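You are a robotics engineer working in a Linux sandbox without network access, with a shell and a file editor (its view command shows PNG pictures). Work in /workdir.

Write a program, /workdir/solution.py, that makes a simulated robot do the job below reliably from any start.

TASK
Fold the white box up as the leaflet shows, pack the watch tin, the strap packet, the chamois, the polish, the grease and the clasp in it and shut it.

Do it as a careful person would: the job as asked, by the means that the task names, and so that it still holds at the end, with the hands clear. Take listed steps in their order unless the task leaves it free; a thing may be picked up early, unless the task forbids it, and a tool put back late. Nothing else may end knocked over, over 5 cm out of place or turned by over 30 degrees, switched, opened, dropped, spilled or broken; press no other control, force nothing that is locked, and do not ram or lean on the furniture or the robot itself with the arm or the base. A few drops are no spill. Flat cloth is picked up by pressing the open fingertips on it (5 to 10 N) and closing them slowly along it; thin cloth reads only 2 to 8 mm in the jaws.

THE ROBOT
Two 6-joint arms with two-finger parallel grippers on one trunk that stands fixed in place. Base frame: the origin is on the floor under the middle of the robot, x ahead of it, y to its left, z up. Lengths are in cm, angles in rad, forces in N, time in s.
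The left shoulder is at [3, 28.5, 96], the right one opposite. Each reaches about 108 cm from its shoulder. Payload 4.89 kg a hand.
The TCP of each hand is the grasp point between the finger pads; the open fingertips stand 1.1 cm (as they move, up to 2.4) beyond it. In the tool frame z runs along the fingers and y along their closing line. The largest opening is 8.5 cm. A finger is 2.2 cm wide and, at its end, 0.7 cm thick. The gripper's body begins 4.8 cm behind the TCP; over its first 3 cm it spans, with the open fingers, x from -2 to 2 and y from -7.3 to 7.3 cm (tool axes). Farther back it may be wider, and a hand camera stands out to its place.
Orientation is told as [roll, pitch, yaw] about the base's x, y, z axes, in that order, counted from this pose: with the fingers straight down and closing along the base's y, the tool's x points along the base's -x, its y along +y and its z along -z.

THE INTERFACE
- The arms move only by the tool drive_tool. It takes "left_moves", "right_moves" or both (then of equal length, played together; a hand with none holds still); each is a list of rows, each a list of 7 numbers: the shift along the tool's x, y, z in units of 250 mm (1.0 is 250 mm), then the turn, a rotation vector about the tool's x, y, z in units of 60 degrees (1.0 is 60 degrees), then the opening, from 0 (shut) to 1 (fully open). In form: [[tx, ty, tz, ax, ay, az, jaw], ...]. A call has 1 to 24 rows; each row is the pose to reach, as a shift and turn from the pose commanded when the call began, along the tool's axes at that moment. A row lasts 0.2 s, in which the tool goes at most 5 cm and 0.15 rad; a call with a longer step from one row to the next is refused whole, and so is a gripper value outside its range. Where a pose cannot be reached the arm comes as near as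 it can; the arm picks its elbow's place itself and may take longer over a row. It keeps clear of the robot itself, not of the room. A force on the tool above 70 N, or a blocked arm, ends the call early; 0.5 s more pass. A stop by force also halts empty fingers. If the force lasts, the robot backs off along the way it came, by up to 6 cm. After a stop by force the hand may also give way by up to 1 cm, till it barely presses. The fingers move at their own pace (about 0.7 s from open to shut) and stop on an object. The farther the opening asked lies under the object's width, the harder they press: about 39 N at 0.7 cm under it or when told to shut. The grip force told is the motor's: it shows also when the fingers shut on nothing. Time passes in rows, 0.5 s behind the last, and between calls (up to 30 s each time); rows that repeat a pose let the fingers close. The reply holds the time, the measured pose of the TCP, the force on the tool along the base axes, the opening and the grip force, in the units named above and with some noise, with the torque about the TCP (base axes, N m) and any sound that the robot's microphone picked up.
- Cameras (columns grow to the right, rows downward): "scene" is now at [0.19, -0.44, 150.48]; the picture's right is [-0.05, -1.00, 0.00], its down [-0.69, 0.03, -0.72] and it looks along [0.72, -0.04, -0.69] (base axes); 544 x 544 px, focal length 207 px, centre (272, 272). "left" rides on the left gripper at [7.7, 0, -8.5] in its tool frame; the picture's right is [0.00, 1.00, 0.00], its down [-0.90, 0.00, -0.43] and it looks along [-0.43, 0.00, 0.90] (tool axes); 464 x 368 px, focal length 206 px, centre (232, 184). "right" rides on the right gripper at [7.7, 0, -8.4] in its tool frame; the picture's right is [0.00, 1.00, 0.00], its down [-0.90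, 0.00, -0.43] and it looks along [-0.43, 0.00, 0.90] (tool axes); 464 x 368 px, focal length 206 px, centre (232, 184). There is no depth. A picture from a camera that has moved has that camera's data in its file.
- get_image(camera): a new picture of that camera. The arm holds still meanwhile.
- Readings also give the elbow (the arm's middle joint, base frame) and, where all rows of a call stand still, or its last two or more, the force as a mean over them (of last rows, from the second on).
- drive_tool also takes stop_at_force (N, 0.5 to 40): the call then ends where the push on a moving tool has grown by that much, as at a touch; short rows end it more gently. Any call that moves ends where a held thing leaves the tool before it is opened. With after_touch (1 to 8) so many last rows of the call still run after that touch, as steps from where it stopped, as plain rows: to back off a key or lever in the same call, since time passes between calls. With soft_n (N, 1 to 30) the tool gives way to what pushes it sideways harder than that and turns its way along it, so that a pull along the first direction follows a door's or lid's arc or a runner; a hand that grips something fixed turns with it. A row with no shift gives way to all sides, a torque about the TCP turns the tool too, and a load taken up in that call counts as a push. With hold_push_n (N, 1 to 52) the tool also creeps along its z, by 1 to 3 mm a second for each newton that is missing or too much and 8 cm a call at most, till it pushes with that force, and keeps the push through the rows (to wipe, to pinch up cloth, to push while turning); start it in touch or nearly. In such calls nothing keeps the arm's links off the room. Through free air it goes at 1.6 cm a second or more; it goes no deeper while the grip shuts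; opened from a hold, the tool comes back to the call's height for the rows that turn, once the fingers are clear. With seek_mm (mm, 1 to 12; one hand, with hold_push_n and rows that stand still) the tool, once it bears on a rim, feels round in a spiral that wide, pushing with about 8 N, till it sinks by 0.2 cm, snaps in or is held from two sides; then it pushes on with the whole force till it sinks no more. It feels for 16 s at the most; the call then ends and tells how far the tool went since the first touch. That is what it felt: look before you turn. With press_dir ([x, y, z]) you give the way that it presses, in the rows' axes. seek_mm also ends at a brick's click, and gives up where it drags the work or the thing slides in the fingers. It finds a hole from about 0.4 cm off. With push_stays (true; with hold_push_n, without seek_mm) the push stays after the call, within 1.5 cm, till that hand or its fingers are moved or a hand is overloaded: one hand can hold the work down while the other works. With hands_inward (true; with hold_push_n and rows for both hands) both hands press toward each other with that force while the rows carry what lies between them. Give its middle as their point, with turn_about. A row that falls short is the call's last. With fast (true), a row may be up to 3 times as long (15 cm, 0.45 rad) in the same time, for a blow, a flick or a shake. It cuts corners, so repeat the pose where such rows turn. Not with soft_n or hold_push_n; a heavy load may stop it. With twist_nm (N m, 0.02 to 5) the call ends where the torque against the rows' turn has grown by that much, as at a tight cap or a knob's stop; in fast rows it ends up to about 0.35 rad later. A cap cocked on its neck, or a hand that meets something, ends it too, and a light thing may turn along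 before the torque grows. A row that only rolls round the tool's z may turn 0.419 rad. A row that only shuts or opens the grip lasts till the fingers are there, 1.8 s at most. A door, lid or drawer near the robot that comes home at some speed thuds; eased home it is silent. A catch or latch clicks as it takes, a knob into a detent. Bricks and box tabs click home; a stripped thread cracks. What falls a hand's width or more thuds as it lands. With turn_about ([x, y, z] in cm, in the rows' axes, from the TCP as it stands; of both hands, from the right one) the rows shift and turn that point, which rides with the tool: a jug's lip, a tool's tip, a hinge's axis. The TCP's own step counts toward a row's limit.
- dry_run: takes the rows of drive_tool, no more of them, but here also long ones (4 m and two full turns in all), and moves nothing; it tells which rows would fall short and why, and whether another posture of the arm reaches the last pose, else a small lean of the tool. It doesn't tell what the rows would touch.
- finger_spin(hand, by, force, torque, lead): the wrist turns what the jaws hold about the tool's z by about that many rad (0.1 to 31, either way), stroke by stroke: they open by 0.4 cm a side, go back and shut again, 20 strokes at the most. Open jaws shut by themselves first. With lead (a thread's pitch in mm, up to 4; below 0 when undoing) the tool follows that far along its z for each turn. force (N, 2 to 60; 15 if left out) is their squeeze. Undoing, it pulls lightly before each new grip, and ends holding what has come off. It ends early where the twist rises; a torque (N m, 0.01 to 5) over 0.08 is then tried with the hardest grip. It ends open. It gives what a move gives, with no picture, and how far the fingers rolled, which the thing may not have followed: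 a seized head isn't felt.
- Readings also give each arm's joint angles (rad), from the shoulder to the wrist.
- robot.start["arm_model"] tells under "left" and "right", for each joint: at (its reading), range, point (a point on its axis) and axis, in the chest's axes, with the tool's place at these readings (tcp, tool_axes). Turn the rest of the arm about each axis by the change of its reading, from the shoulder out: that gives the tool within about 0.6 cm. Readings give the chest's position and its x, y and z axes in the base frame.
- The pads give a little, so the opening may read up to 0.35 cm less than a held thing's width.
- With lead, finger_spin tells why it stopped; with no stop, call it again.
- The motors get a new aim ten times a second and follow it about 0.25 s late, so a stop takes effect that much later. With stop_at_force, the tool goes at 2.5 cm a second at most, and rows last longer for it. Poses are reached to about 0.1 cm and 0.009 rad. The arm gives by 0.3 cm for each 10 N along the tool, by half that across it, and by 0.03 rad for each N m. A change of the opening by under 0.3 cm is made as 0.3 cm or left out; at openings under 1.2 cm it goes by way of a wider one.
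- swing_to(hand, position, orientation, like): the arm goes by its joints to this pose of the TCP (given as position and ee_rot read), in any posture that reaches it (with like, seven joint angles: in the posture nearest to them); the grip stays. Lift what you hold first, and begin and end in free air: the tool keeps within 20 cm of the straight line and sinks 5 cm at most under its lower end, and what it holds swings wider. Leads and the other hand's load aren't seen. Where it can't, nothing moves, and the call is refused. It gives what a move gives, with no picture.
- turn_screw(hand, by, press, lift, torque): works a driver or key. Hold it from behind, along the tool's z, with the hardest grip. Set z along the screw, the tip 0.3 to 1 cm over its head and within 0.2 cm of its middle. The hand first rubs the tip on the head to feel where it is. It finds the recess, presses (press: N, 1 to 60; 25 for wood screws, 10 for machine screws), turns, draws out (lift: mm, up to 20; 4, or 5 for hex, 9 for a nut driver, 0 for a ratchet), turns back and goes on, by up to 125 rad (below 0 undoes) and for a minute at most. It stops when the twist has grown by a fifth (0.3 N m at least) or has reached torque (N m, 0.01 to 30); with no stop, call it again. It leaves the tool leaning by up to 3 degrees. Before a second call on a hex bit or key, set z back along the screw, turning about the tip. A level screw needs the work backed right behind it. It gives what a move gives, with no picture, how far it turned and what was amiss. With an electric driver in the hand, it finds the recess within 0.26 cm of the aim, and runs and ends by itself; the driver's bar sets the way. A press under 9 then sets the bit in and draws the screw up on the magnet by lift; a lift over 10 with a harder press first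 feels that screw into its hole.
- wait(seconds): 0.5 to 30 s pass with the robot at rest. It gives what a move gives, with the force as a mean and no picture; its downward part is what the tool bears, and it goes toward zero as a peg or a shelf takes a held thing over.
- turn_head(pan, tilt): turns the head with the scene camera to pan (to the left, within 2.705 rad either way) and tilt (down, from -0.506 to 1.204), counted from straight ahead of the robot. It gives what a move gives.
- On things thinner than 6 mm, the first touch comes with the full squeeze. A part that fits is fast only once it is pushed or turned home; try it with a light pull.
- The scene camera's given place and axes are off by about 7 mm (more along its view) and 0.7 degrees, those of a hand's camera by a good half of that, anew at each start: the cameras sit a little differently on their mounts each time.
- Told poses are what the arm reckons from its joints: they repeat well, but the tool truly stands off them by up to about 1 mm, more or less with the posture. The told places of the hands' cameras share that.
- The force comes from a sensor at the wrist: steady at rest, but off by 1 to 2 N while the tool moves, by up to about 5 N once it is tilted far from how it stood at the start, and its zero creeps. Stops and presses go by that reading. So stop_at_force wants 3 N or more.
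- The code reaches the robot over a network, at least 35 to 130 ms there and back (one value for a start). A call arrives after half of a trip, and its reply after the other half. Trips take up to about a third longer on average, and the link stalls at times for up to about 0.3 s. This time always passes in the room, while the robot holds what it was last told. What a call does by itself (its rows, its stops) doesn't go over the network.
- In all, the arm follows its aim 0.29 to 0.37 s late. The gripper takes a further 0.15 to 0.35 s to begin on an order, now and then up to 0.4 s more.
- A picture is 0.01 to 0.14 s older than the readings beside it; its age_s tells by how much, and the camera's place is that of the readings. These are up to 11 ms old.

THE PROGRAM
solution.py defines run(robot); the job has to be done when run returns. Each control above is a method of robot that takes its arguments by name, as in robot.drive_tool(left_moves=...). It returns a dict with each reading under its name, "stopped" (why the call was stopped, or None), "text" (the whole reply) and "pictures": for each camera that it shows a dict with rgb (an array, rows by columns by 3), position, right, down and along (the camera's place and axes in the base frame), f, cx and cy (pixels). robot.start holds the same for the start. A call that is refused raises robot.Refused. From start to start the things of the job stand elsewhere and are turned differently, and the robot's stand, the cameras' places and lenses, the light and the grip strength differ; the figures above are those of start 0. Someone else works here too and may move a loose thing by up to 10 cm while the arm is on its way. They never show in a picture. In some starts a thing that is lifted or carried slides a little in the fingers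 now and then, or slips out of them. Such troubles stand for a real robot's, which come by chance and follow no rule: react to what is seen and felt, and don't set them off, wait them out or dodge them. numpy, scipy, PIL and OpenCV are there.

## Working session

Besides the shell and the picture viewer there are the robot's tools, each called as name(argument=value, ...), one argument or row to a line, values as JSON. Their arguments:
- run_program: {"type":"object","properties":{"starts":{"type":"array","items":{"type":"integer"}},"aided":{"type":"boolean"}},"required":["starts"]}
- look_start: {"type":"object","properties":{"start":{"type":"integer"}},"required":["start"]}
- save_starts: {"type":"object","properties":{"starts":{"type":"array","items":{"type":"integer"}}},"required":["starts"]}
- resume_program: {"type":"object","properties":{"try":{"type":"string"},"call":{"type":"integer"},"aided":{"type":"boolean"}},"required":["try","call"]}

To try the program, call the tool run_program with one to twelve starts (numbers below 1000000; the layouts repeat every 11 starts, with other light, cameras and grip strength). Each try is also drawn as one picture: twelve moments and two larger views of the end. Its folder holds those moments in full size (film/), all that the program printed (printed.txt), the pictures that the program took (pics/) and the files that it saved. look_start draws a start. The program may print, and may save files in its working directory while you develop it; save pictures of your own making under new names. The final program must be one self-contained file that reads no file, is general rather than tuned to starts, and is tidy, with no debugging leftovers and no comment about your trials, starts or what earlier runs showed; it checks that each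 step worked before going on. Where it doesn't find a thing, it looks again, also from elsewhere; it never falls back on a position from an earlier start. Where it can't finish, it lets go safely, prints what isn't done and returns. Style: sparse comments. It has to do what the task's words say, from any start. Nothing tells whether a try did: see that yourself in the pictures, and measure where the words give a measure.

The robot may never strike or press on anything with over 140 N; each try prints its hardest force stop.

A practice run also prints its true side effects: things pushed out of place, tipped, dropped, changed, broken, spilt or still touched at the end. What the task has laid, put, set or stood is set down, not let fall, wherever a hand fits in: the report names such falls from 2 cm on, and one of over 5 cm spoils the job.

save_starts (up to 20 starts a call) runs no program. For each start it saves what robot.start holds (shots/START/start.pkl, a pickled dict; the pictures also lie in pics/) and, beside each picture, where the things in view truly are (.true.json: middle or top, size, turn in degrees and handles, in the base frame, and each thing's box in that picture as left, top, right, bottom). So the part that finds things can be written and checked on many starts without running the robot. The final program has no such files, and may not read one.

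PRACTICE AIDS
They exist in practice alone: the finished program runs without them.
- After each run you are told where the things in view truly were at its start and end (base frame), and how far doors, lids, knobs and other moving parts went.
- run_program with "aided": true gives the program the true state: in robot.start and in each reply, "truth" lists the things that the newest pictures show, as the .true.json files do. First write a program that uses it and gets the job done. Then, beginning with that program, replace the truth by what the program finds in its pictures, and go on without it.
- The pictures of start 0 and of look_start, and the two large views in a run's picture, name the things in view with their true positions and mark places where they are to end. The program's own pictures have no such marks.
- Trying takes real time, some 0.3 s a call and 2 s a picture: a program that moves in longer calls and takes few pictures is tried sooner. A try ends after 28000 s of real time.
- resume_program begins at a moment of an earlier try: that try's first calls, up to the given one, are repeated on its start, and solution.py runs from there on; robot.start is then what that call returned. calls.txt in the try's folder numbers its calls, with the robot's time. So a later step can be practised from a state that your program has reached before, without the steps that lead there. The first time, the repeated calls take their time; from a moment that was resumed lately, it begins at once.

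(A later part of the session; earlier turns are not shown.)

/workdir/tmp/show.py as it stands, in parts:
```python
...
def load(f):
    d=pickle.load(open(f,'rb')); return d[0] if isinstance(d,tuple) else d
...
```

run_program(
  starts=[6,8],
  aided=true,
)

```text
start 6: the program ran to its end; ended at 48 s after 28 calls; force stops 6, the hardest at 92 N; side effects: none; picture: runs/012_start6/film.png
truly, at the start (base frame, cm): white box middle [79.2, -5.7, 74.1], turned -6.0 degrees; watch tin middle [74.2, -40.2, 75.1], turned -82.0 degrees; white box inside top [79.2, -5.5, 74.3], turned -6.0 degrees; strap packet middle [96.9, -36.1, 74.9], turned -95.0 degrees; chamois middle [81.0, 47.2, 74.8], turned 127.0 degrees; polish middle [73.4, -31.4, 74.9], turned 178.0 degrees; grease middle [87.7, 30.2, 74.9], turned 180.0 degrees; clasp middle [69.9, 29.9, 74.8], turned -81.0 degrees; white box left front ear middle [65.5, -15.5, 74.1], turned to -0.0 degrees (shut 90.0, open 0.0); white box inner wall middle [77.4, -22.1, 74.1], turned to -0.0 degrees (shut 90.0, open 0.0); white box wall top middle [77.7, -19.4, 74.1], turned to -0.0 degrees (shut 90.0, open 0.0); white box front wall middle [78.0, -16.7, 74.1], turned to -0.0 degrees (shut 90.0, open 0.0); white box left side middle [66.7, -4.3, 74.1], turned to 0.0 degrees (shut 90.0, open 0.0); white box left lid wing middle [70.0, 17.4, 74.1], turned to 0.0 degrees (shut 90.0, open 0.0); white box left back ear middle [67.9, 6.7, 74.1], turned to 0.0 degrees (shut 90.0, open 0.0); white box lid middle [81.5, 15.8, 74.1], turned to 0.0 degrees (shut 90.0, open 0.0)
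truly, at the end (base frame, cm): white box middle [74.8, -10.0, 74.2], turned -21.0 degrees; watch tin middle [74.2, -40.2, 75.1], turned -82.0 degrees; white box inside top [74.8, -9.9, 74.3], turned -21.0 degrees; strap packet middle [96.9, -36.1, 74.9], turned -95.0 degrees; clasp middle [69.9, 29.9, 74.8], turned -81.0 degrees; white box right back ear middle [90.5, -4.4, 74.2], turned to 0.0 degrees (shut 90.0, open 0.0); white box right side middle [86.5, -14.6, 74.2], turned to 0.0 degrees (shut 90.0, open 0.0); white box back wall middle [78.8, 0.3, 74.1], turned to -0.0 degrees (shut 90.0, open 0.0); white box left side middle [63.1, -5.4, 74.2], turned to 0.0 degrees (shut 90.0, open 0.0); white box front wall middle [70.7, -20.3, 74.2], turned to 0.0 degrees (shut 90.0, open 0.0); white box left back ear middle [67.1, 4.8, 74.2], turned to 0.0 degrees (shut 90.0, open 0.0); white box right lid wing middle [93.5, 6.2, 74.2], turned to 0.0 degrees (shut 90.0, open 0.0); white box wall top middle [69.7, -22.9, 74.2], turned to 0.0 degrees (shut 90.0, open 0.0); white box lid middle [82.7, 10.1, 74.1], turned to 0.0 degrees (shut 90.0, open 0.0); white box left front ear middle [59.0, -15.9, 74.2], turned to 0.0 degrees (shut 90.0, open 0.0); white box right front ear middle [82.3, -25.1, 74.2], turned to 0.0 degrees (shut 90.0, open 0.0)
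truly, parts that move: white box left front ear turns from 90 (shut) to 0 (open) degrees: -0 at the start, -0 to -0 on the way, 0 at the end; white box inner wall turns from 90 (shut) to 0 (open) degrees: -0 at the start, -0 to -0 on the way, 0 at the end; white box wall top turns from 90 (shut) to 0 (open) degrees: -0 at the start, -0 to -0 on the way, 0 at the end; white box front wall turns from 90 (shut) to 0 (open) degrees: -0 at the start, -0 to -0 on the way, 0 at the end; white box left side turns from 90 (shut) to 0 (open) degrees: 0 at the start, 0 to 0 on the way, 0 at the end; white box left lid wing turns from 90 (shut) to 0 (open) degrees: 0 at the start, 0 to 0.1 on the way, 0.1 at the end; white box left back ear turns from 90 (shut) to 0 (open) degrees: 0 at the start, 0 to 0 on the way, 0 at the end; white box lid turns from 90 (shut) to 0 (open) degrees: 0 at the start, 0 to 0 on the way, 0 at the end
] F[0.4 0.9 0.6] box [74.7, -10.0, 74.2] -21.0  
TEXT ['stops so far: 6, the hardest at 92 N']
ear free t=26.1 l[-16.73   6.02   7.93] F[ 0.   1.3 -0.3] box [74.7, -10.0, 74.2] -21.0  
TEXT ['stops so far: 6, the hardest at 92 N']
done t=27.9 box [74.7, -10.0, 74.2] -21.0  
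TEXT ['right hand out of reach, approached as far as the arm can: row 14 (row 14: joint 3 at its end (1 is at the shoulder); short by 1.3 cm and 0.07 rad)', 'stops so far: 6, the hardest at 92 N']
SHORT ['right'] [array([-5.11,  1.75,  7.01])]
held t=31.5 l[-1.82  1.06  0.64] F[-1.9  1.6  6. ] box [74.8, -10.0, 74.1] -21.0  
TEXT ['right hand out of reach, approached as far as the arm can: row 1 (row 1: joint 3 at its end (1 is at the shoulder); short by 0.7 cm and 0.017 rad)', 'stops so far: 6, the hardest at 92 N']
SHORT ['right'] [array([ 1.77, -0.97,  3.61])]
side top t=32.4 r[12.53 -6.9   6.96] F[1.2 0.6 0.1] box [74.8, -10.0, 74.1] -21.0  
side top t=35.0 r[12.48 -6.9   6.96] F[1.3 0.4 0. ] box [74.8, -10.0, 74.1] -21.0  
TEXT ['right hand out of reach, approached as far as the arm can: row 6 (row 6: joint 3 at its end (1 is at the shoulder); short by 0.9 cm and 0.0 rad)', 'stops so far: 6, the hardest at 92 N']
SHORT ['right'] [array([-2.04,  0.68,  0.86])]
side free t=36.9 r[11.79 -7.09  3.57] F[ 0.9  0.4 -0.8] box [74.8, -10.0, 74.1] -21.0  
TEXT ['stops so far: 6, the hardest at 92 N']
ear top t=40.7 r[ 7.14 -6.46  3.59] F[ 0.6  0.2 -0.1] box [74.8, -10.0, 74.1] -21.0  
TEXT ['right hand out of reach, approached as far as the arm can: row 8 (row 8: joint 3 at its end (1 is at the shoulder); short by 0.8 cm and 0.0 rad)', 'stops so far: 6, the hardest at 92 N']
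ear free t=43.0 r[16.29 -6.25  8.  ] F[ 0.5  0.1 -0.1] box [74.8, -10.0, 74.1] -21.0  
TEXT ['right hand out of reach, approached as far as the arm can: row 3 (row 3: joint 3 at its end (1 is at the shoulder); short by 1.2 cm and 0.0 rad)', 'stops so far: 6, the hardest at 92 N']
SHORT ['right'] [array([  3.29, -11.08,   0.19])]
ear top t=44.4 r[15.82 -4.    3.21] F[ 0.7  0.7 -0.2] box [74.8, -10.0, 74.1] -21.0  
TEXT ['right hand out of reach, approached as far as the arm can: row 9 (row 9: joint 3 at its end (1 is at the shoulder); short by 1.6 cm and 0.0 rad)', 'stops so far: 6, the hardest at 92 N']
SHORT ['right'] [array([-8.73,  3.76, -2.73])]
ear free t=46.9 r[7.51 6.37 5.27] F[ 0.8  0.5 -0.7] box [74.8, -10.0, 74.1] -21.0  
TEXT ['stops so far: 6, the hardest at 92 N']
done t=48.0 box [74.8, -10.0, 74.2] -21.0

start 8: the program ran to its end; ended at 47 s after 28 calls; force stops 6, the hardest at 98 N; side effects: none; picture: runs/012_start8/film.png
truly, at the start (base frame, cm): white box middle [82.5, 1.3, 74.1], turned -4.0 degrees; watch tin middle [97.3, -32.3, 75.1], turned -63.0 degrees; white box inside top [82.5, 1.4, 74.3], turned -4.0 degrees; strap packet middle [72.4, -22.6, 74.9], turned 122.0 degrees; chamois middle [91.1, 51.3, 74.8], turned 62.0 degrees; polish middle [66.3, -37.6, 74.9], turned 45.0 degrees; grease middle [82.1, 40.0, 74.9], turned -2.0 degrees; clasp middle [72.7, 37.4, 74.8], turned -96.0 degrees; white box left front ear middle [69.1, -9.0, 74.1], turned to -0.0 degrees (shut 90.0, open 0.0); white box inner wall middle [81.3, -15.2, 74.1], turned to -0.0 degrees (shut 90.0, open 0.0); white box wall top middle [81.5, -12.5, 74.1], turned to -0.0 degrees (shut 90.0, open 0.0); white box left lid wing middle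 [72.6, 24.0, 74.1], turned to 0.0 degrees (shut 90.0, open 0.0); white box lid flap middle [84.9, 32.9, 74.1], turned to 0.0 degrees (shut 90.0, open 0.0); white box front wall middle [81.7, -9.8, 74.1], turned to -0.0 degrees (shut 90.0, open 0.0); white box left side middle [70.0, 2.2, 74.1], turned to 0.0 degrees (shut 90.0, open 0.0); white box lid middle [84.1, 22.8, 74.1], turned to 0.0 degrees (shut 90.0, open 0.0)
truly, at the end (base frame, cm): white box middle [74.3, -4.4, 74.2], turned -23.0 degrees; watch tin middle [97.3, -32.3, 75.1], turned -63.0 degrees; white box inside top [74.3, -4.2, 74.3], turned -23.0 degrees; strap packet middle [71.1, -25.3, 74.9], turned 154.0 degrees; polish middle [66.3, -37.6, 74.9], turned 45.0 degrees; clasp middle [72.7, 37.4, 74.8], turned -96.0 degrees; white box right side middle [85.8, -9.3, 74.2], turned to 0.0 degrees (shut 90.0, open 0.0); white box right back ear middle [90.1, 0.8, 74.2], turned to 0.0 degrees (shut 90.0, open 0.0); white box left side middle [62.7, 0.6, 74.2], turned to 0.0 degrees (shut 90.0, open 0.0); white box back wall middle [78.6, 5.8, 74.2], turned to -0.0 degrees (shut 90.0, open 0.0); white box right front ear middle [81.4, -19.6, 74.2], turned to 0.0 degrees (shut 90.0, open 0.0); white box front wall middle [69.9, -14.6, 74.2], turned to 0.0 degrees (shut 90.0, open 0.0); white box left back ear middle [67.1, 10.7, 74.2], turned to 0.0 degrees (shut 90.0, open 0.0); white box wall top middle [68.9, -17.1, 74.2], turned to 0.0 degrees (shut 90.0, open 0.0); white box left front ear middle [58.3, -9.8, 74.2], turned to 0.0 degrees (shut 90.0, open 0.0); white box right lid wing middle [93.5, 11.3, 74.2], turned to 0.0 degrees (shut 90.0, open 0.0)
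truly, parts that move: white box left front ear turns from 90 (shut) to 0 (open) degrees: -0 at the start, -0 to -0 on the way, 0 at the end; white box inner wall turns from 90 (shut) to 0 (open) degrees: -0 at the start, -0 to -0 on the way, 0 at the end; white box wall top turns from 90 (shut) to 0 (open) degrees: -0 at the start, -0 to -0 on the way, 0 at the end; white box left lid wing turns from 90 (shut) to 0 (open) degrees: 0 at the start, 0 to 0.1 on the way, 0.1 at the end; white box lid flap turns from 90 (shut) to 0 (open) degrees: 0 at the start, 0 to 0 on the way, 0 at the end; white box front wall turns from 90 (shut) to 0 (open) degrees: -0 at the start, -0 to -0 on the way, 0 at the end; white box left side turns from 90 (shut) to 0 (open) degrees: 0 at the start, 0 to 0 on the way, 0 at the end; white box lid turns from 90 (shut) to 0 (open) degrees: 0 at the start, 0 to 0 on the way, 0 at the end
 F[-0.2  0.6  0.5] box [74.3, -4.4, 74.2] -23.0  
TEXT ['stops so far: 6, the hardest at 98 N']
ear free t=26.8 l[-16.85   5.95   8.03] F[-0.7  0.9  1. ] box [74.3, -4.4, 74.2] -23.0  
TEXT ['stops so far: 6, the hardest at 98 N']
done t=27.9 box [74.3, -4.4, 74.2] -23.0  
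TEXT ['right hand out of reach, approached as far as the arm can: row 13 (row 13: joint 3 at its end (1 is at the shoulder); short by 0.5 cm and 0.017 rad)', 'stops so far: 6, the hardest at 98 N']
SHORT ['right'] [array([-4.66,  1.82,  7.01])]
held t=31.4 l[-1.86  1.36  0.63] F[-3.3  1.5  8.2] box [74.3, -4.4, 74.1] -23.0  
TEXT ['right hand out of reach, approached as far as the arm can: row 1 (row 1: joint 3 at its end (1 is at the shoulder); short by 0.7 cm and 0.017 rad)', 'stops so far: 6, the hardest at 98 N']
SHORT ['right'] [array([ 2.23, -1.15,  3.66])]
side top t=32.3 r[13.06 -6.86  6.99] F[-0.7  0.7  0.6] box [74.3, -4.4, 74.1] -23.0  
side top t=34.9 r[13.06 -6.86  7.  ] F[-0.8  0.5  0.7] box [74.3, -4.4, 74.1] -23.0  
TEXT ['right hand out of reach, approached as far as the arm can: row 7 (row 7: joint 3 at its end (1 is at the shoulder); short by 0.9 cm and 0.0 rad)', 'stops so far: 6, the hardest at 98 N']
SHORT ['right'] [array([-1.95,  0.72,  0.89])]
side free t=37.0 r[11.84 -7.09  3.61] F[-1.5  0.7  0.4] box [74.3, -4.4, 74.1] -23.0  
TEXT ['stops so far: 6, the hardest at 98 N']
ear top t=40.8 r[ 7.11 -6.4   3.58] F[-0.8  0.1  0.6] box [74.3, -4.4, 74.1] -23.0  
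TEXT ['right hand out of reach, approached as far as the arm can: row 8 (row 8: joint 3 at its end (1 is at the shoulder); short by 0.8 cm and 0.0 rad)', 'stops so far: 6, the hardest at 98 N']
ear free t=43.1 r[16.3  -6.18  8.  ] F[-0.9  0.5  0.6] box [74.3, -4.4, 74.1] -23.0  
TEXT ['right hand out of reach, approached as far as the arm can: row 3 (row 3: joint 3 at its end (1 is at the shoulder); short by 1.4 cm and 0.0 rad)', 'stops so far: 6, the hardest at 98 N']
SHORT ['right'] [array([  2.81, -11.29,   0.16])]
ear top t=44.5 r[15.76 -4.13  3.18] F[-0.5 -0.2  1.1] box [74.3, -4.4, 74.1] -23.0  
TEXT ['right hand out of reach, approached as far as the arm can: row 5 (row 5: joint 3 at its end (1 is at the shoulder); short by 1.0 cm and 0.0 rad)', 'stops so far: 6, the hardest at 98 N']
SHORT ['right'] [array([-7.81, -0.48, -4.54])]
ear free t=46.2 r[10.02  2.52  3.45] F[-0.   0.1  0.9] box [74.3, -4.4, 74.1] -23.0  
TEXT ['stops so far: 6, the hardest at 98 N']
done t=47.3 box [74.3, -4.4, 74.2] -23.0
```

```bash
cd /workdir; for d in $(ls -d runs/* | tail -2); do cat $d/printed.txt | cut -c1-220; done
```

```text
press t=5.0 l[-6.02 19.06  0.58] F[0.3 1.  0.6] r[2.96 0.99 0.6 ] F[-0.1  1.6  2. ] box [79.2, -5.7, 74.1] -6.0  
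dragged t=10.4 l[ 2.04 13.78  0.59] F[-0.2  2.9  1.7] r[-11.42  -1.12   0.56] F[0.2 2.4 1.8] box [74.7, -10.0, 74.1] -21.0  
TEXT ['stops so far: 1, the hardest at 80 N']
STOPPED stopped in row 5 (right hand): the force on the tool passed its limit at 80 N (the readings are from after the stop) (hand on the other arm); the commanded pose is now the measured one
held t=13.3 r[-10.32  -1.05   6.69] F[-1.2  0.8 -1.3] gap 0.84 box [74.7, -10.0, 74.2] -21.0  
TEXT ['stops so far: 2, the hardest at 84 N']
STOPPED stopped in row 6 (left hand): the force on the tool passed its limit at 84 N (the readings are from after the stop) (hand on the other arm); the commanded pose is now the measured one
side top t=15.1 l[-10.07   1.74   5.3 ] F[ 1.7  2.7 -0.2] gap 0.13 box [74.7, -10.0, 74.2] -21.0  
side top t=17.7 l[-9.98  1.88  5.36] F[ 0.4  1.2 -0.8] box [74.7, -10.0, 74.2] -21.0  
TEXT ['stops so far: 3, the hardest at 84 N']
STOPPED stopped in row 5 (left hand): the force on the tool passed its limit at 83 N (the readings are from after the stop) (hand on the other arm); the commanded pose is now the measured one
side free t=19.1 l[-8.9  -1.14  5.09] F[ 1.2  3.  -1.6] box [74.7, -10.0, 74.2] -21.0  
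TEXT ['stops so far: 4, the hardest at 92 N']
STOPPED stopped in row 4 (right hand): the force on the tool passed its limit at 92 N (the readings are from after the stop) (hand on the other arm); the commanded pose is now the measured one
ear top t=20.4 l[-13.09  -0.16   4.68] F[0.  3.2 0.2] box [74.7, -10.0, 74.2] -21.0  
TEXT ['stops so far: 5, the hardest at 92 N']
STOPPED stopped in row 5 (left hand): the force on the tool passed its limit at 85 N (the readings are from after the stop) (hand on the other arm); the commanded pose is now the measured one
ear free t=22.0 l[-10.17  -3.08   4.84] F[ 1.1  3.2 -0.5] box [74.7, -10.0, 74.2] -21.0  
TEXT ['stops so far: 6, the hardest at 92 N']
STOPPED stopped in row 4 (left hand): the force on the tool passed its limit at 78 N (the readings are from after the stop) (hand on the other arm); the commanded pose is now the measured one
ear top t=23.2 l[-14.09  -2.12   4.48] F[0.4 0.9 0.6] box [74.7, -10.0, 74.2] -21.0  
TEXT ['stops so far: 6, the hardest at 92 N']
ear free t=26.1 l[-16.73   6.02   7.93] F[ 0.   1.3 -0.3] box [74.7, -10.0, 74.2] -21.0  
TEXT ['stops so far: 6, the hardest at 92 N']
done t=27.9 box [74.7, -10.0, 74.2] -21.0  
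TEXT ['right hand out of reach, approached as far as the arm can: row 14 (row 14: joint 3 at its end (1 is at the shoulder); short by 1.3 cm and 0.07 rad)', 'stops so far: 6, the hardest at 92 N']
SHORT ['right'] [array([-5.11,  1.75,  7.01])]
held t=31.5 l[-1.82  1.06  0.64] F[-1.9  1.6  6. ] box [74.8, -10.0, 74.1] -21.0  
TEXT ['right hand out of reach, approached as far as the arm can: row 1 (row 1: joint 3 at its end (1 is at the shoulder); short by 0.7 cm and 0.017 rad)', 'stops so far: 6, the hardest at 92 N']
SHORT ['right'] [array([ 1.77, -0.97,  3.61])]
side top t=32.4 r[12.53 -6.9   6.96] F[1.2 0.6 0.1] box [74.8, -10.0, 74.1] -21.0  
side top t=35.0 r[12.48 -6.9   6.96] F[1.3 0.4 0. ] box [74.8, -10.0, 74.1] -21.0  
TEXT ['right hand out of reach, approached as far as the arm can: row 6 (row 6: joint 3 at its end (1 is at the shoulder); short by 0.9 cm and 0.0 rad)', 'stops so far: 6, the hardest at 92 N']
SHORT ['right'] [array([-2.04,  0.68,  0.86])]
side free t=36.9 r[11.79 -7.09  3.57] F[ 0.9  0.4 -0.8] box [74.8, -10.0, 74.1] -21.0  
TEXT ['stops so far: 6, the hardest at 92 N']
ear top t=40.7 r[ 7.14 -6.46  3.59] F[ 0.6  0.2 -0.1] box [74.8, -10.0, 74.1] -21.0  
TEXT ['right hand out of reach, approached as far as the arm can: row 8 (row 8: joint 3 at its end (1 is at the shoulder); short by 0.8 cm and 0.0 rad)', 'stops so far: 6, the hardest at 92 N']
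ear free t=43.0 r[16.29 -6.25  8.  ] F[ 0.5  0.1 -0.1] box [74.8, -10.0, 74.1] -21.0  
TEXT ['right hand out of reach, approached as far as the arm can: row 3 (row 3: joint 3 at its end (1 is at the shoulder); short by 1.2 cm and 0.0 rad)', 'stops so far: 6, the hardest at 92 N']
SHORT ['right'] [array([  3.29, -11.08,   0.19])]
ear top t=44.4 r[15.82 -4.    3.21] F[ 0.7  0.7 -0.2] box [74.8, -10.0, 74.1] -21.0  
TEXT ['right hand out of reach, approached as far as the arm can: row 9 (row 9: joint 3 at its end (1 is at the shoulder); short by 1.6 cm and 0.0 rad)', 'stops so far: 6, the hardest at 92 N']
SHORT ['right'] [array([-8.73,  3.76, -2.73])]
ear free t=46.9 r[7.51 6.37 5.27] F[ 0.8  0.5 -0.7] box [74.8, -10.0, 74.1] -21.0  
TEXT ['stops so far: 6, the hardest at 92 N']
done t=48.0 box [74.8, -10.0, 74.2] -21.0  
press t=5.2 l[-5.99 19.04  0.63] F[-0.5  1.   2.4] r[2.96 1.06 0.64] F[ 0.3 -1.2  2.7] box [82.5, 1.3, 74.1] -4.0  
dragged t=10.7 l[ 2.3  13.36  0.59] F[-1.9  2.2  2.6] r[-10.72  -2.06   0.63] F[ 2.8 -0.4  2.1] box [74.3, -4.4, 74.1] -23.0  
TEXT ['stops so far: 1, the hardest at 98 N']
STOPPED stopped in row 6 (right hand): the force on the tool passed its limit at 98 N (the readings are from after the stop) (hand on the other arm); the commanded pose is now the measured one
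held t=13.7 r[-9.86 -1.93  6.93] F[ 1.  -1.5  0.1] box [74.3, -4.4, 74.2] -23.0  
TEXT ['stops so far: 2, the hardest at 98 N']
STOPPED stopped in row 6 (left hand): the force on the tool passed its limit at 81 N (the readings are from after the stop) (hand on the other arm); the commanded pose is now the measured one
side top t=15.3 l[-10.36   1.01   5.51] F[0.  1.7 1. ] box [74.3, -4.4, 74.2] -23.0  
side top t=17.9 l[-10.25   1.13   5.65] F[-0.8  1.7  1.6] box [74.3, -4.4, 74.2] -23.0  
TEXT ['stops so far: 3, the hardest at 98 N']
STOPPED stopped in row 5 (left hand): the force on the tool passed its limit at 77 N (the readings are from after the stop) (hand on the other arm); the commanded pose is now the measured one
side free t=19.4 l[-9.09 -2.02  5.13] F[-1.   1.3 -0.1] box [74.3, -4.4, 74.2] -23.0  
TEXT ['stops so far: 4, the hardest at 98 N']
STOPPED stopped in row 4 (left hand): the force on the tool passed its limit at 83 N (the readings are from after the stop) (hand on the other arm); the commanded pose is now the measured one
ear top t=20.8 l[-13.56  -1.17   4.82] F[0.6 2.1 2.2] box [74.3, -4.4, 74.2] -23.0  
TEXT ['stops so far: 5, the hardest at 98 N']
STOPPED stopped in row 6 (left hand): the force on the tool passed its limit at 76 N (the readings are from after the stop) (hand on the other arm); the commanded pose is now the measured one
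ear free t=22.4 l[-9.36 -4.93  4.73] F[-3.9  1.4  1.9] box [74.3, -4.4, 74.2] -23.0  
TEXT ['stops so far: 6, the hardest at 98 N']
STOPPED stopped in row 4 (left hand): the force on the tool passed its limit at 71 N (the readings are from after the stop) (hand on the other arm); the commanded pose is now the measured one
ear top t=23.6 l[-14.72  -3.33   4.69] F[-0.2  0.6  0.5] box [74.3, -4.4, 74.2] -23.0  
TEXT ['stops so far: 6, the hardest at 98 N']
ear free t=26.8 l[-16.85   5.95   8.03] F[-0.7  0.9  1. ] box [74.3, -4.4, 74.2] -23.0  
TEXT ['stops so far: 6, the hardest at 98 N']
done t=27.9 box [74.3, -4.4, 74.2] -23.0  
TEXT ['right hand out of reach, approached as far as the arm can: row 13 (row 13: joint 3 at its end (1 is at the shoulder); short by 0.5 cm and 0.017 rad)', 'stops so far: 6, the hardest at 98 N']
SHORT ['right'] [array([-4.66,  1.82,  7.01])]
held t=31.4 l[-1.86  1.36  0.63] F[-3.3  1.5  8.2] box [74.3, -4.4, 74.1] -23.0  
TEXT ['right hand out of reach, approached as far as the arm can: row 1 (row 1: joint 3 at its end (1 is at the shoulder); short by 0.7 cm and 0.017 rad)', 'stops so far: 6, the hardest at 98 N']
SHORT ['right'] [array([ 2.23, -1.15,  3.66])]
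side top t=32.3 r[13.06 -6.86  6.99] F[-0.7  0.7  0.6] box [74.3, -4.4, 74.1] -23.0  
side top t=34.9 r[13.06 -6.86  7.  ] F[-0.8  0.5  0.7] box [74.3, -4.4, 74.1] -23.0  
TEXT ['right hand out of reach, approached as far as the arm can: row 7 (row 7: joint 3 at its end (1 is at the shoulder); short by 0.9 cm and 0.0 rad)', 'stops so far: 6, the hardest at 98 N']
SHORT ['right'] [array([-1.95,  0.72,  0.89])]
side free t=37.0 r[11.84 -7.09  3.61] F[-1.5  0.7  0.4] box [74.3, -4.4, 74.1] -23.0  
TEXT ['stops so far: 6, the hardest at 98 N']
ear top t=40.8 r[ 7.11 -6.4   3.58] F[-0.8  0.1  0.6] box [74.3, -4.4, 74.1] -23.0  
TEXT ['right hand out of reach, approached as far as the arm can: row 8 (row 8: joint 3 at its end (1 is at the shoulder); short by 0.8 cm and 0.0 rad)', 'stops so far: 6, the hardest at 98 N']
ear free t=43.1 r[16.3  -6.18  8.  ] F[-0.9  0.5  0.6] box [74.3, -4.4, 74.1] -23.0  
TEXT ['right hand out of reach, approached as far as the arm can: row 3 (row 3: joint 3 at its end (1 is at the shoulder); short by 1.4 cm and 0.0 rad)', 'stops so far: 6, the hardest at 98 N']
SHORT ['right'] [array([  2.81, -11.29,   0.16])]
ear top t=44.5 r[15.76 -4.13  3.18] F[-0.5 -0.2  1.1] box [74.3, -4.4, 74.1] -23.0  
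TEXT ['right hand out of reach, approached as far as the arm can: row 5 (row 5: joint 3 at its end (1 is at the shoulder); short by 1.0 cm and 0.0 rad)', 'stops so far: 6, the hardest at 98 N']
SHORT ['right'] [array([-7.81, -0.48, -4.54])]
ear free t=46.2 r[10.02  2.52  3.45] F[-0.   0.1  0.9] box [74.3, -4.4, 74.1] -23.0  
TEXT ['stops so far: 6, the hardest at 98 N']
done t=47.3 box [74.3, -4.4, 74.2] -23.0  
```

```bash
cd /workdir; ls; ls runs; cat dev/base.py; cat dev/fold.py; cat dev/t1.py; cat dev/kin.py
```

```text
dev
pics
runs
shots
solution.py
start0
tmp
002_start0
003_start0
004_start0
005_start0
006_start0
007_start0
008_start0
009_start0
010_start0
010_start1
010_start6
011_start0
012_start6
012_start8
import numpy as np, cv2, pickle, json
from scipy.spatial.transform import Rotation as Rot
np.set_printoptions(suppress=True, precision=2, linewidth=200)
R0 = np.diag([-1.0, 1.0, -1.0])
rad = np.radians
def rpy2R(e): return Rot.from_euler('xyz', e).as_matrix() @ R0
def rv(v): return Rot.from_rotvec(np.asarray(v, float)).as_matrix()
def frame(z, x):
    z = np.array(z, float); z /= np.linalg.norm(z)
    x = np.array(x, float); x -= z * (x @ z); x /= np.linalg.norm(x)
    return np.column_stack([x, np.cross(z, x), z])
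def reach(jaw):
    y = 3.7 - 4.27 * (1 - jaw)
    return 1.1 + np.sqrt(5.75 ** 2 - y * y) - 4.4
HAND = {-1: 'left', 1: 'right'}
HW, HL, H, T = 10.15, 8.65, 4.8, 0.3

class Rig:
    def __init__(s, robot):
        s.r = robot; s.last = robot.start; s.pose = {}; s.truth = {}; s.note(robot.start)
        for h in ('left', 'right'):
            s.sync(h, min(1, s.last[h + '_finger_gap'] / 8.5))
    def note(s, r):
        s.seen = [t['name'] for t in r.get('truth', [])]
        for t in r.get('truth', []): s.truth[t['name']] = t
    def meas(s, h): return np.array(s.last[h + '_position'], float), rpy2R(s.last[h + '_ee_rot'])
    def sync(s, h, jaw=None):
        s.pose[h] = (*s.meas(h), s.pose[h][2] if jaw is None else jaw)
    def play(s, paths, **kw):
        n = max(len(p) for p in paths.values())
        for i in range(0, n, 24):
            args = {}
            for h, p in paths.items():
                p = (list(p) + [p[-1]] * (n - len(p)))[i:i + 24]
                p0, Q, _ = s.pose[h]
                args[h + '_moves'] = [list(map(float, [*(Q.T @ (a - p0) / 25), *(Rot.from_matrix(Q.T @ R).as_rotvec() / (np.pi / 3)), j])) for a, R, j in p]
                s.pose[h] = p[-1]
            s.last = s.r.drive_tool(**args, **kw); s.note(s.last)
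            known = ('t:', 'left', 'right', 'chest', 'head', 'stopped in row')
            extra = [l for l in s.last['text'].split('\n') if not l.startswith(known) or 'short' in l]
            if extra: print('TEXT', extra)
            if s.last['stopped']:
                if 'as was asked' not in s.last['stopped']: print('STOPPED', s.last['stopped'][:200])
                for h in s.pose: s.sync(h)
                break
            bad = [h for h in paths if np.linalg.norm(s.pose[h][0] - s.meas(h)[0]) > 1.5 or Rot.from_matrix(s.pose[h][1].T @ s.meas(h)[1]).magnitude() > 0.08]
            if bad:
                print('SHORT', bad, [s.meas(h)[0] - s.pose[h][0] for h in bad])
                for h in bad: s.sync(h)
                break
        return s.last
    def rows(s, h, ways):
        out = []; p0, Q, j0 = s.pose[h]
        for p, R, j, step in ways:
            R = Q if R is None else R; j = j0 if j is None else j; p = np.array(p, float)
            w = Rot.from_matrix(R @ Q.T).as_rotvec()
            n = max(1, int(np.ceil(max(np.linalg.norm(p - p0) / step, np.linalg.norm(w) / 0.14) - 1e-6)))
            out += [(p0 + (p - p0) * k / n, rv(w * k / n) @ Q, j) for k in range(1, n + 1)]
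            p0, Q, j0 = p, R, j
        return out
    def move(s, left=None, right=None, **kw):
        return s.play({h: s.rows(h, w) for h, w in (('left', left), ('right', right)) if w}, **kw)
    def pic(s, cam, name=None):
        r = s.r.get_image(camera=cam); s.note(r)
        p = r['pictures'][cam]
        if name: pickle.dump((p, r.get('truth')), open(name + '.pkl', 'wb'))
        return p
    def wait(s, t): s.last = s.r.wait(seconds=t); s.note(s.last)

class Bx:
    def __init__(s, g):
        s.g = g; s.upd()
    def upd(s):
        t = s.g.truth['white box']; c = t['centre']; yaw = rad(t['yaw'])
        for n in ('front wall', 'back wall'):
            if 'white box ' + n in s.g.seen:
                a = np.array(s.g.truth['white box ' + n]['axis']) * (1 if n == 'back wall' else -1)
                if abs(a[2]) < 0.02: yaw = (yaw + np.unwrap([yaw, np.arctan2(a[1], a[0])])[1]) / 2; break
        s.yaw = yaw; s.B = rv([0, 0, yaw]); s.O = np.array([c[0], c[1], 74.0])
    def R(s, z, x): return s.B @ frame(z, x)
    def W(s, p): return s.O + s.B @ np.array(p, float)
    def at(s, p, R, jaw=0, step=4.5, off=(0, 0)):
        return (s.W(p) - R @ [off[0], off[1], reach(jaw)], R, jaw, step)
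    def tip(s, h):
        p, R = s.g.meas(h)
        return s.B.T @ (p + R[:, 2] * reach(s.g.pose[h][2]) - s.O)
    def rep(s, tag, *hs):
        g = s.g; r = g.last; t = g.truth['white box']
        short = lambda n: ''.join(w[0] for w in n[10:].split()).upper() if n != 'white box lid' else 'LID'
        print(f"{tag} t={r['t']}", *[f"{h[0]}{s.tip(h)} F{np.round(s.B.T @ r[h + '_contact_force'], 1)}" + (f" gap {r[h + '_finger_gap']}" if g.pose[h][2] or r[h + '_finger_gap'] > 0.05 else '') for h in hs], 'box', t['centre'], t['yaw'], t['tilt'] or '',
              ' '.join(f"{short(n)}={v['now']:.0f}" + ('' if n in g.seen else '?') for n, v in sorted(g.truth.items()) if abs(v.get('now', 0)) > 1))

def lift(g, h, dz=8, jaw=None):
    p, R, j = g.pose[h]
    return (p + [0, 0, dz], R, j if jaw is None else jaw, 4.5)

def drag(g, b, goal, yaw1):
    s = -1 if np.cos(b.yaw) > 0 else 1
    pts = {HAND[s]: np.array([6.0 * s, 19, 0]), HAND[-s]: np.array([-3.0 * s, 1, 0])}
    Rs = {HAND[k]: frame([0.3, 0.25 * k, -1], [-1, 0, 0]) for k in (-1, 1)}
    def low(R): return 1.1 * abs(R[2, 0]) + 0.75 * abs(R[2, 1])
    g.move(**{h: [b.at(p + [0, 0, 8], Rs[h]), b.at(p + [0, 0, 1.5], Rs[h])] for h, p in pts.items()})
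    g.move(**{h: [b.at(p + [0, 0, T + low(Rs[h]) - 0.25], Rs[h], step=0.5)] for h, p in pts.items()})
    b.rep('press', 'left', 'right')
    dy = (yaw1 - b.yaw + np.pi) % (2 * np.pi) - np.pi
    rows = {h: [] for h in pts}
    n = 24
    for k in range(1, n + 1):
        f = k / n
        O = b.O + (np.r_[goal, 74.0] - b.O) * min(1, f * 1.6); B = rv([0, 0, b.yaw + dy * f])
        for h, p in pts.items():
            rows[h].append((O + B @ (p + [0, 0, T + low(Rs[h]) - 0.25]) - Rs[h][:, 2] * reach(0), Rs[h], 0))
    g.play(rows)
    b.upd(); b.rep('dragged', 'left', 'right')
    g.move(**{h: [lift(g, h, 6)] for h in pts})

def holder(b, s, u=2.0, v=1.5, tilt=22, n=22):
    R = b.R([-s * np.sin(rad(tilt)), 0, -np.cos(rad(tilt))], [s, 0, 0])
    z = T + 1.1 * np.sin(rad(tilt))
    return [b.at([s * u, v, 8], R), b.at([s * u, v, z + 0.6], R, step=3), b.at([s * u, v, z - 0.028 * n], R, step=0.5)]

def side_pt(s, a, r, v):
    a = rad(a)
    return [s * (HW + r * np.cos(a) + 0.15 * np.sin(a)), v, 0.15 + r * np.sin(a) - 0.15 * np.cos(a)]

def fold_side(g, b, s, top=140):
    h, o = HAND[s], HAND[-s]
    R = b.R([-s * 0.5, 0, -0.866], [s, 0, 0]); off = (-1.1, 0)
    g.move(**{o: holder(b, -s), h: [b.at([s * 17, -7, 8], R, off=off), b.at([s * 17, -7, 1], R, off=off)]})
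    b.upd(); b.rep('held', o)
    w = [b.at([s * 16.5, -7, -1.5], R, off=off, step=1.5), b.at([s * 15.3, -7, -2], R, off=off, step=1), b.at([s * 14.2, -7, -1], R, off=off, step=1)]
    w += [b.at(side_pt(s, a, 3.7, -7), R, off=off, step=1) for a in np.arange(0, top + 1, 10)]
    g.move(**{h: w}); b.rep('side top', h)
    g.wait(2); b.rep('side top', h)
    g.move(**{h: [b.at(side_pt(s, a, 4.2, -7), R, off=off, step=2) for a in np.arange(top - 20, 39, -20)]}); b.rep('side free', h)

def fold_ear(g, b, s, e, top=150, side=72):
    h = HAND[s]
    up = np.array([s * np.cos(rad(side)), 0, np.sin(rad(side))]); out = np.array([s * np.sin(rad(side)), 0, -np.cos(rad(side))]); al = np.array([0, e, 0])
    R = b.R(-up, out)
    root = np.array([s * HW, e * 8.2, 0.15]) + up * 2.3
    def pt(a, r=3.8, gap=0):
        a = rad(a); d = al * np.cos(a) - out * np.sin(a); n = out * np.cos(a) + al * np.sin(a)
        return root + d * r + n * (0.15 + gap) + out * 1.1 * np.clip(3 * np.cos(a), -1, 1) + al * 0.75 * np.clip(3 * np.sin(a), -1, 1)
    t = b.tip(h)
    w = [b.at([s * 17, t[1], 3.5], R), b.at(pt(0, gap=2.5), R), b.at(pt(0, gap=0.5), R, step=2)] + [b.at(pt(a), R, step=1.5) for a in np.arange(15, top + 1, 15)]
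    g.move(**{h: w}); b.rep('ear top', h)
    g.move(**{h: [b.at(pt(top - 25, gap=0.5), R, step=2), b.at(pt(top - 25, gap=0.5) + up * 5, R, step=2), b.at([s * 17, e * 6, 8], R)]}); b.rep('ear free', h)

EDGE = {(76, -7): 59, (79, -3): 59, (82, -6): 63, (79, -10): 59, (81, -9): 59, (78, 0): 63, (79, -6): 59, (80, -16): 59, (82, 1): 59, (79, -12): 63, (75, -19): 59}
def run(robot):
    g = Rig(robot); b = Bx(g)
    edge = EDGE[min(EDGE, key=lambda k: np.hypot(*(b.O[:2] - k)))]
    g.r.turn_head(pan=0, tilt=0.85)
    drag(g, b, [edge + 3.6, b.O[1] * 0.7], -np.pi / 2)
    g.pic('scene', 's0'); b.upd()
    for s, top in ((-1, 140), (1, 150)):
        fold_side(g, b, s, top)
        g.pic(HAND[s], f'a{s}')
        fold_ear(g, b, s, -1, 135)
        fold_ear(g, b, s, 1, 165)
        g.move(**{HAND[-s]: [lift(g, HAND[-s], 8)]})
        g.pic('scene', f's{s}'); b.upd(); b.rep('done')
import numpy as np, pickle
from scipy.spatial.transform import Rotation as Rot
d=pickle.load(open('/workdir/shots/0/start.pkl','rb'))
AM=d['arm_model']; CH=np.array([0,0,96.])
IDX=[0,1,3,4,5,6]
def fk(h,q):
    m=AM[h]; R=np.eye(3); t=np.zeros(3); pts=[]; axs=[]
    for i,k in enumerate(IDX):
        a=np.array(m['axis'][k]); a/=np.linalg.norm(a); p=np.array(m['point'][k])
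        pts.append(R@p+t+CH); axs.append(R@a)
        Q=Rot.from_rotvec(a*(q[i]-m['at'][k])).as_matrix()
        t=R@(p-Q@p)+t; R=R@Q
    return R@np.array(m['tcp'])+t+CH, R@np.array(m['tool_axes']).T, np.array(pts), np.array(axs)
def ik(h,p,R,q=None):
    m=AM[h]; q=np.array([m['at'][k] for k in IDX]) if q is None else q.copy()
    lo,hi=np.array([m['range'][k] for k in IDX]).T
    for it in range(80):
        P,Q,pts,axs=fk(h,q)
        e=np.r_[p-P,30*Rot.from_matrix(R@Q.T).as_rotvec()]
        if np.linalg.norm(e)<0.02: break
        J=np.vstack([np.cross(axs,P-pts).T,30*axs.T])
        dq=np.linalg.solve(J.T@J+1.0*np.eye(6),J.T@e)
        q=np.clip(q+dq*min(1,0.3/np.abs(dq).max()),lo,hi)
    return q,np.linalg.norm(e)
```

View /workdir/start0/pics/000_scene.png

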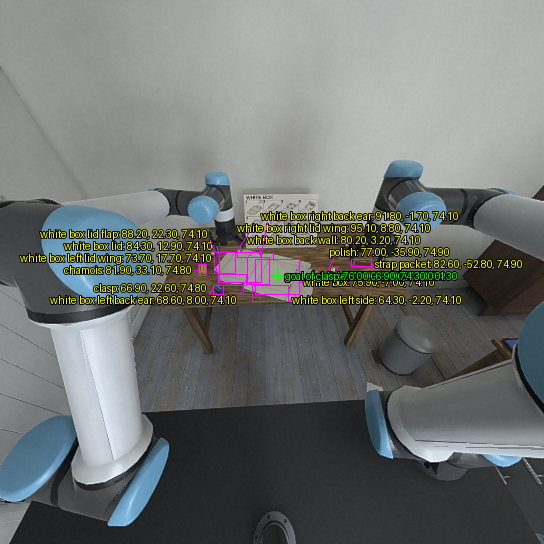

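```bash
cd /workdir; ls tmp pics shots/0 shots/0/pics; python3 -c "
import json
d=json.load(open('shots/0/pics/000_scene.true.json'))
for t in (d if isinstance(d,list) else d.get('things',d)): print(t)
" | cut -c1-420; cat tmp/show.py
```

```text
pics:

shots/0:
pics
start.pkl

shots/0/pics:
000_left.json
000_left.png
000_left.true.json
000_right.json
000_right.png
000_right.true.json
000_scene.json
000_scene.png
000_scene.true.json

tmp:
m.png
m2.png
mont.py
ortho.py
show.py
top.py
{'name': 'white box', 'centre': [75.9, -7.0, 74.1], 'size': [20.3, 17.3, 0.3], 'yaw': -23.0, 'tilt': 0, 'foot_top_z': [74.0, 74.3], 'box': [255, 259, 299, 294]}
{'name': 'watch tin', 'centre': [98.1, -51.0, 75.1], 'size': [5.4, 5.4, 2.1], 'yaw': 47.0, 'tilt': 0, 'foot_top_z': [74.0, 76.1]}
{'name': 'white box inside', 'top': [76.0, -6.9, 74.3], 'size': [17.6, 13.6], 'yaw': -23.0}
{'name': 'strap packet', 'centre': [82.6, -52.8, 74.9], 'size': [10.0, 2.8, 1.8], 'yaw': 75.0, 'tilt': 0, 'foot_top_z': [74.0, 75.8], 'box': [351, 259, 371, 266]}
{'name': 'chamois', 'centre': [81.9, 33.1, 74.8], 'size': [6.2, 3.6, 1.7], 'yaw': 13.0, 'tilt': 0, 'foot_top_z': [74.0, 75.7], 'box': [198, 264, 206, 275]}
{'name': 'polish', 'centre': [77.0, -35.9, 74.9], 'size': [3.8, 3.8, 1.7], 'yaw': -19.0, 'tilt': 0, 'foot_top_z': [74.0, 75.7], 'box': [329, 267, 337, 274]}
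{'name': 'grease', 'centre': [93.8, 29.4, 74.9], 'size': [3.4, 3.4, 1.7], 'yaw': 21.0, 'tilt': 0, 'foot_top_z': [74.0, 75.7]}
{'name': 'clasp', 'centre': [66.9, 22.6, 74.8], 'size': [4.0, 2.6, 1.7], 'yaw': -130.0, 'tilt': 0, 'foot_top_z': [74.0, 75.7], 'box': [213, 285, 223, 294]}
{'name': 'white box left back ear', 'centre': [68.6, 8.0, 74.1], 'handles': [[70.3, 9.5, 74.1]], 'moves': 'turns', 'axis': [0.92, -0.39, 0.0], 'pivot': [67.5, 5.5, 74.1], 'now': 0.0, 'shut_open': [90.0, 0.0], 'box': [243, 282, 255, 291]}
{'name': 'white box left lid wing', 'centre': [73.7, 17.7, 74.1], 'handles': [[72.9, 19.2, 74.1]], 'moves': 'turns', 'axis': [0.39, 0.92, 0.0], 'pivot': [75.3, 16.7, 74.1], 'now': 0.0, 'shut_open': [90.0, 0.0], 'box': [218, 274, 246, 285]}
{'name': 'white box lid', 'centre': [84.3, 12.9, 74.1], 'moves': 'turns', 'axis': [0.92, -0.39, 0.0], 'pivot': [81.1, 5.4, 74.1], 'now': 0.0, 'shut_open': [90.0, 0.0], 'box': [219, 252, 261, 282]}
{'name': 'white box back wall', 'centre': [80.2, 3.2, 74.1], 'moves': 'turns', 'axis': [0.92, -0.39, 0.0], 'pivot': [79.3, 1.0, 74.1], 'now': -0.0, 'shut_open': [90.0, 0.0], 'box': [247, 257, 269, 284]}
{'name': 'white box left side', 'centre': [64.3, -2.2, 74.1], 'moves': 'turns', 'axis': [0.39, 0.92, 0.0], 'pivot': [66.6, -3.1, 74.1], 'now': 0.0, 'shut_open': [90.0, 0.0], 'box': [252, 285, 288, 301]}
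{'name': 'white box lid flap', 'centre': [88.2, 22.3, 74.1], 'handles': [[88.6, 23.4, 74.1]], 'moves': 'turns', 'axis': [0.92, -0.39, 0.0], 'pivot': [87.4, 20.4, 74.1], 'now': 0.0, 'shut_open': [90.0, 0.0], 'box': [214, 252, 235, 273]}
{'name': 'white box right lid wing', 'centre': [95.1, 8.8, 74.1], 'handles': [[96.7, 9.3, 74.1]], 'moves': 'turns', 'axis': [-0.39, -0.92, 0.0], 'pivot': [93.2, 9.2, 74.1], 'now': 0.0, 'shut_open': [90.0, 0.0], 'box': [237, 249, 260, 257]}
{'name': 'white box right back ear', 'centre': [91.8, -1.7, 74.1], 'handles': [[92.2, 0.4, 74.1]], 'moves': 'turns', 'axis': [0.92, -0.39, 0.0], 'pivot': [90.8, -4.2, 74.1], 'now': 0.0, 'shut_open': [90.0, 0.0], 'box': [261, 253, 273, 259]}
import sys, pickle, numpy as np, cv2
def load(f):
    d=pickle.load(open(f,'rb')); return d[0] if isinstance(d,tuple) else d
if __name__=='__main__':
    out=sys.argv[1]; sc=float(sys.argv[2]); cols=int(sys.argv[3]); rot=int(sys.argv[4])
    ims=[]
    for f in sys.argv[5:]:
        im=load(f)['rgb'] if f.endswith('pkl') else cv2.imread(f)[:,:,::-1]
        if rot: im=im[::-1,::-1]
        im=cv2.resize(np.ascontiguousarray(im),None,fx=sc,fy=sc,interpolation=cv2.INTER_CUBIC)
        cv2.putText(im,f.split('/')[-1],(5,18),0,0.55,(255,0,0),2)
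        ims.append(im)
    H=max(i.shape[0] for i in ims); W=max(i.shape[1] for i in ims)
    ims=[np.pad(i,((0,H-i.shape[0]),(0,W-i.shape[1]),(0,0))) for i in ims]
    while len(ims)%cols: ims.append(np.zeros_like(ims[0]))
    cv2.imwrite(out,np.vstack([np.hstack(ims[i:i+cols]) for i in range(0,len(ims),cols)])[:,:,::-1])
```

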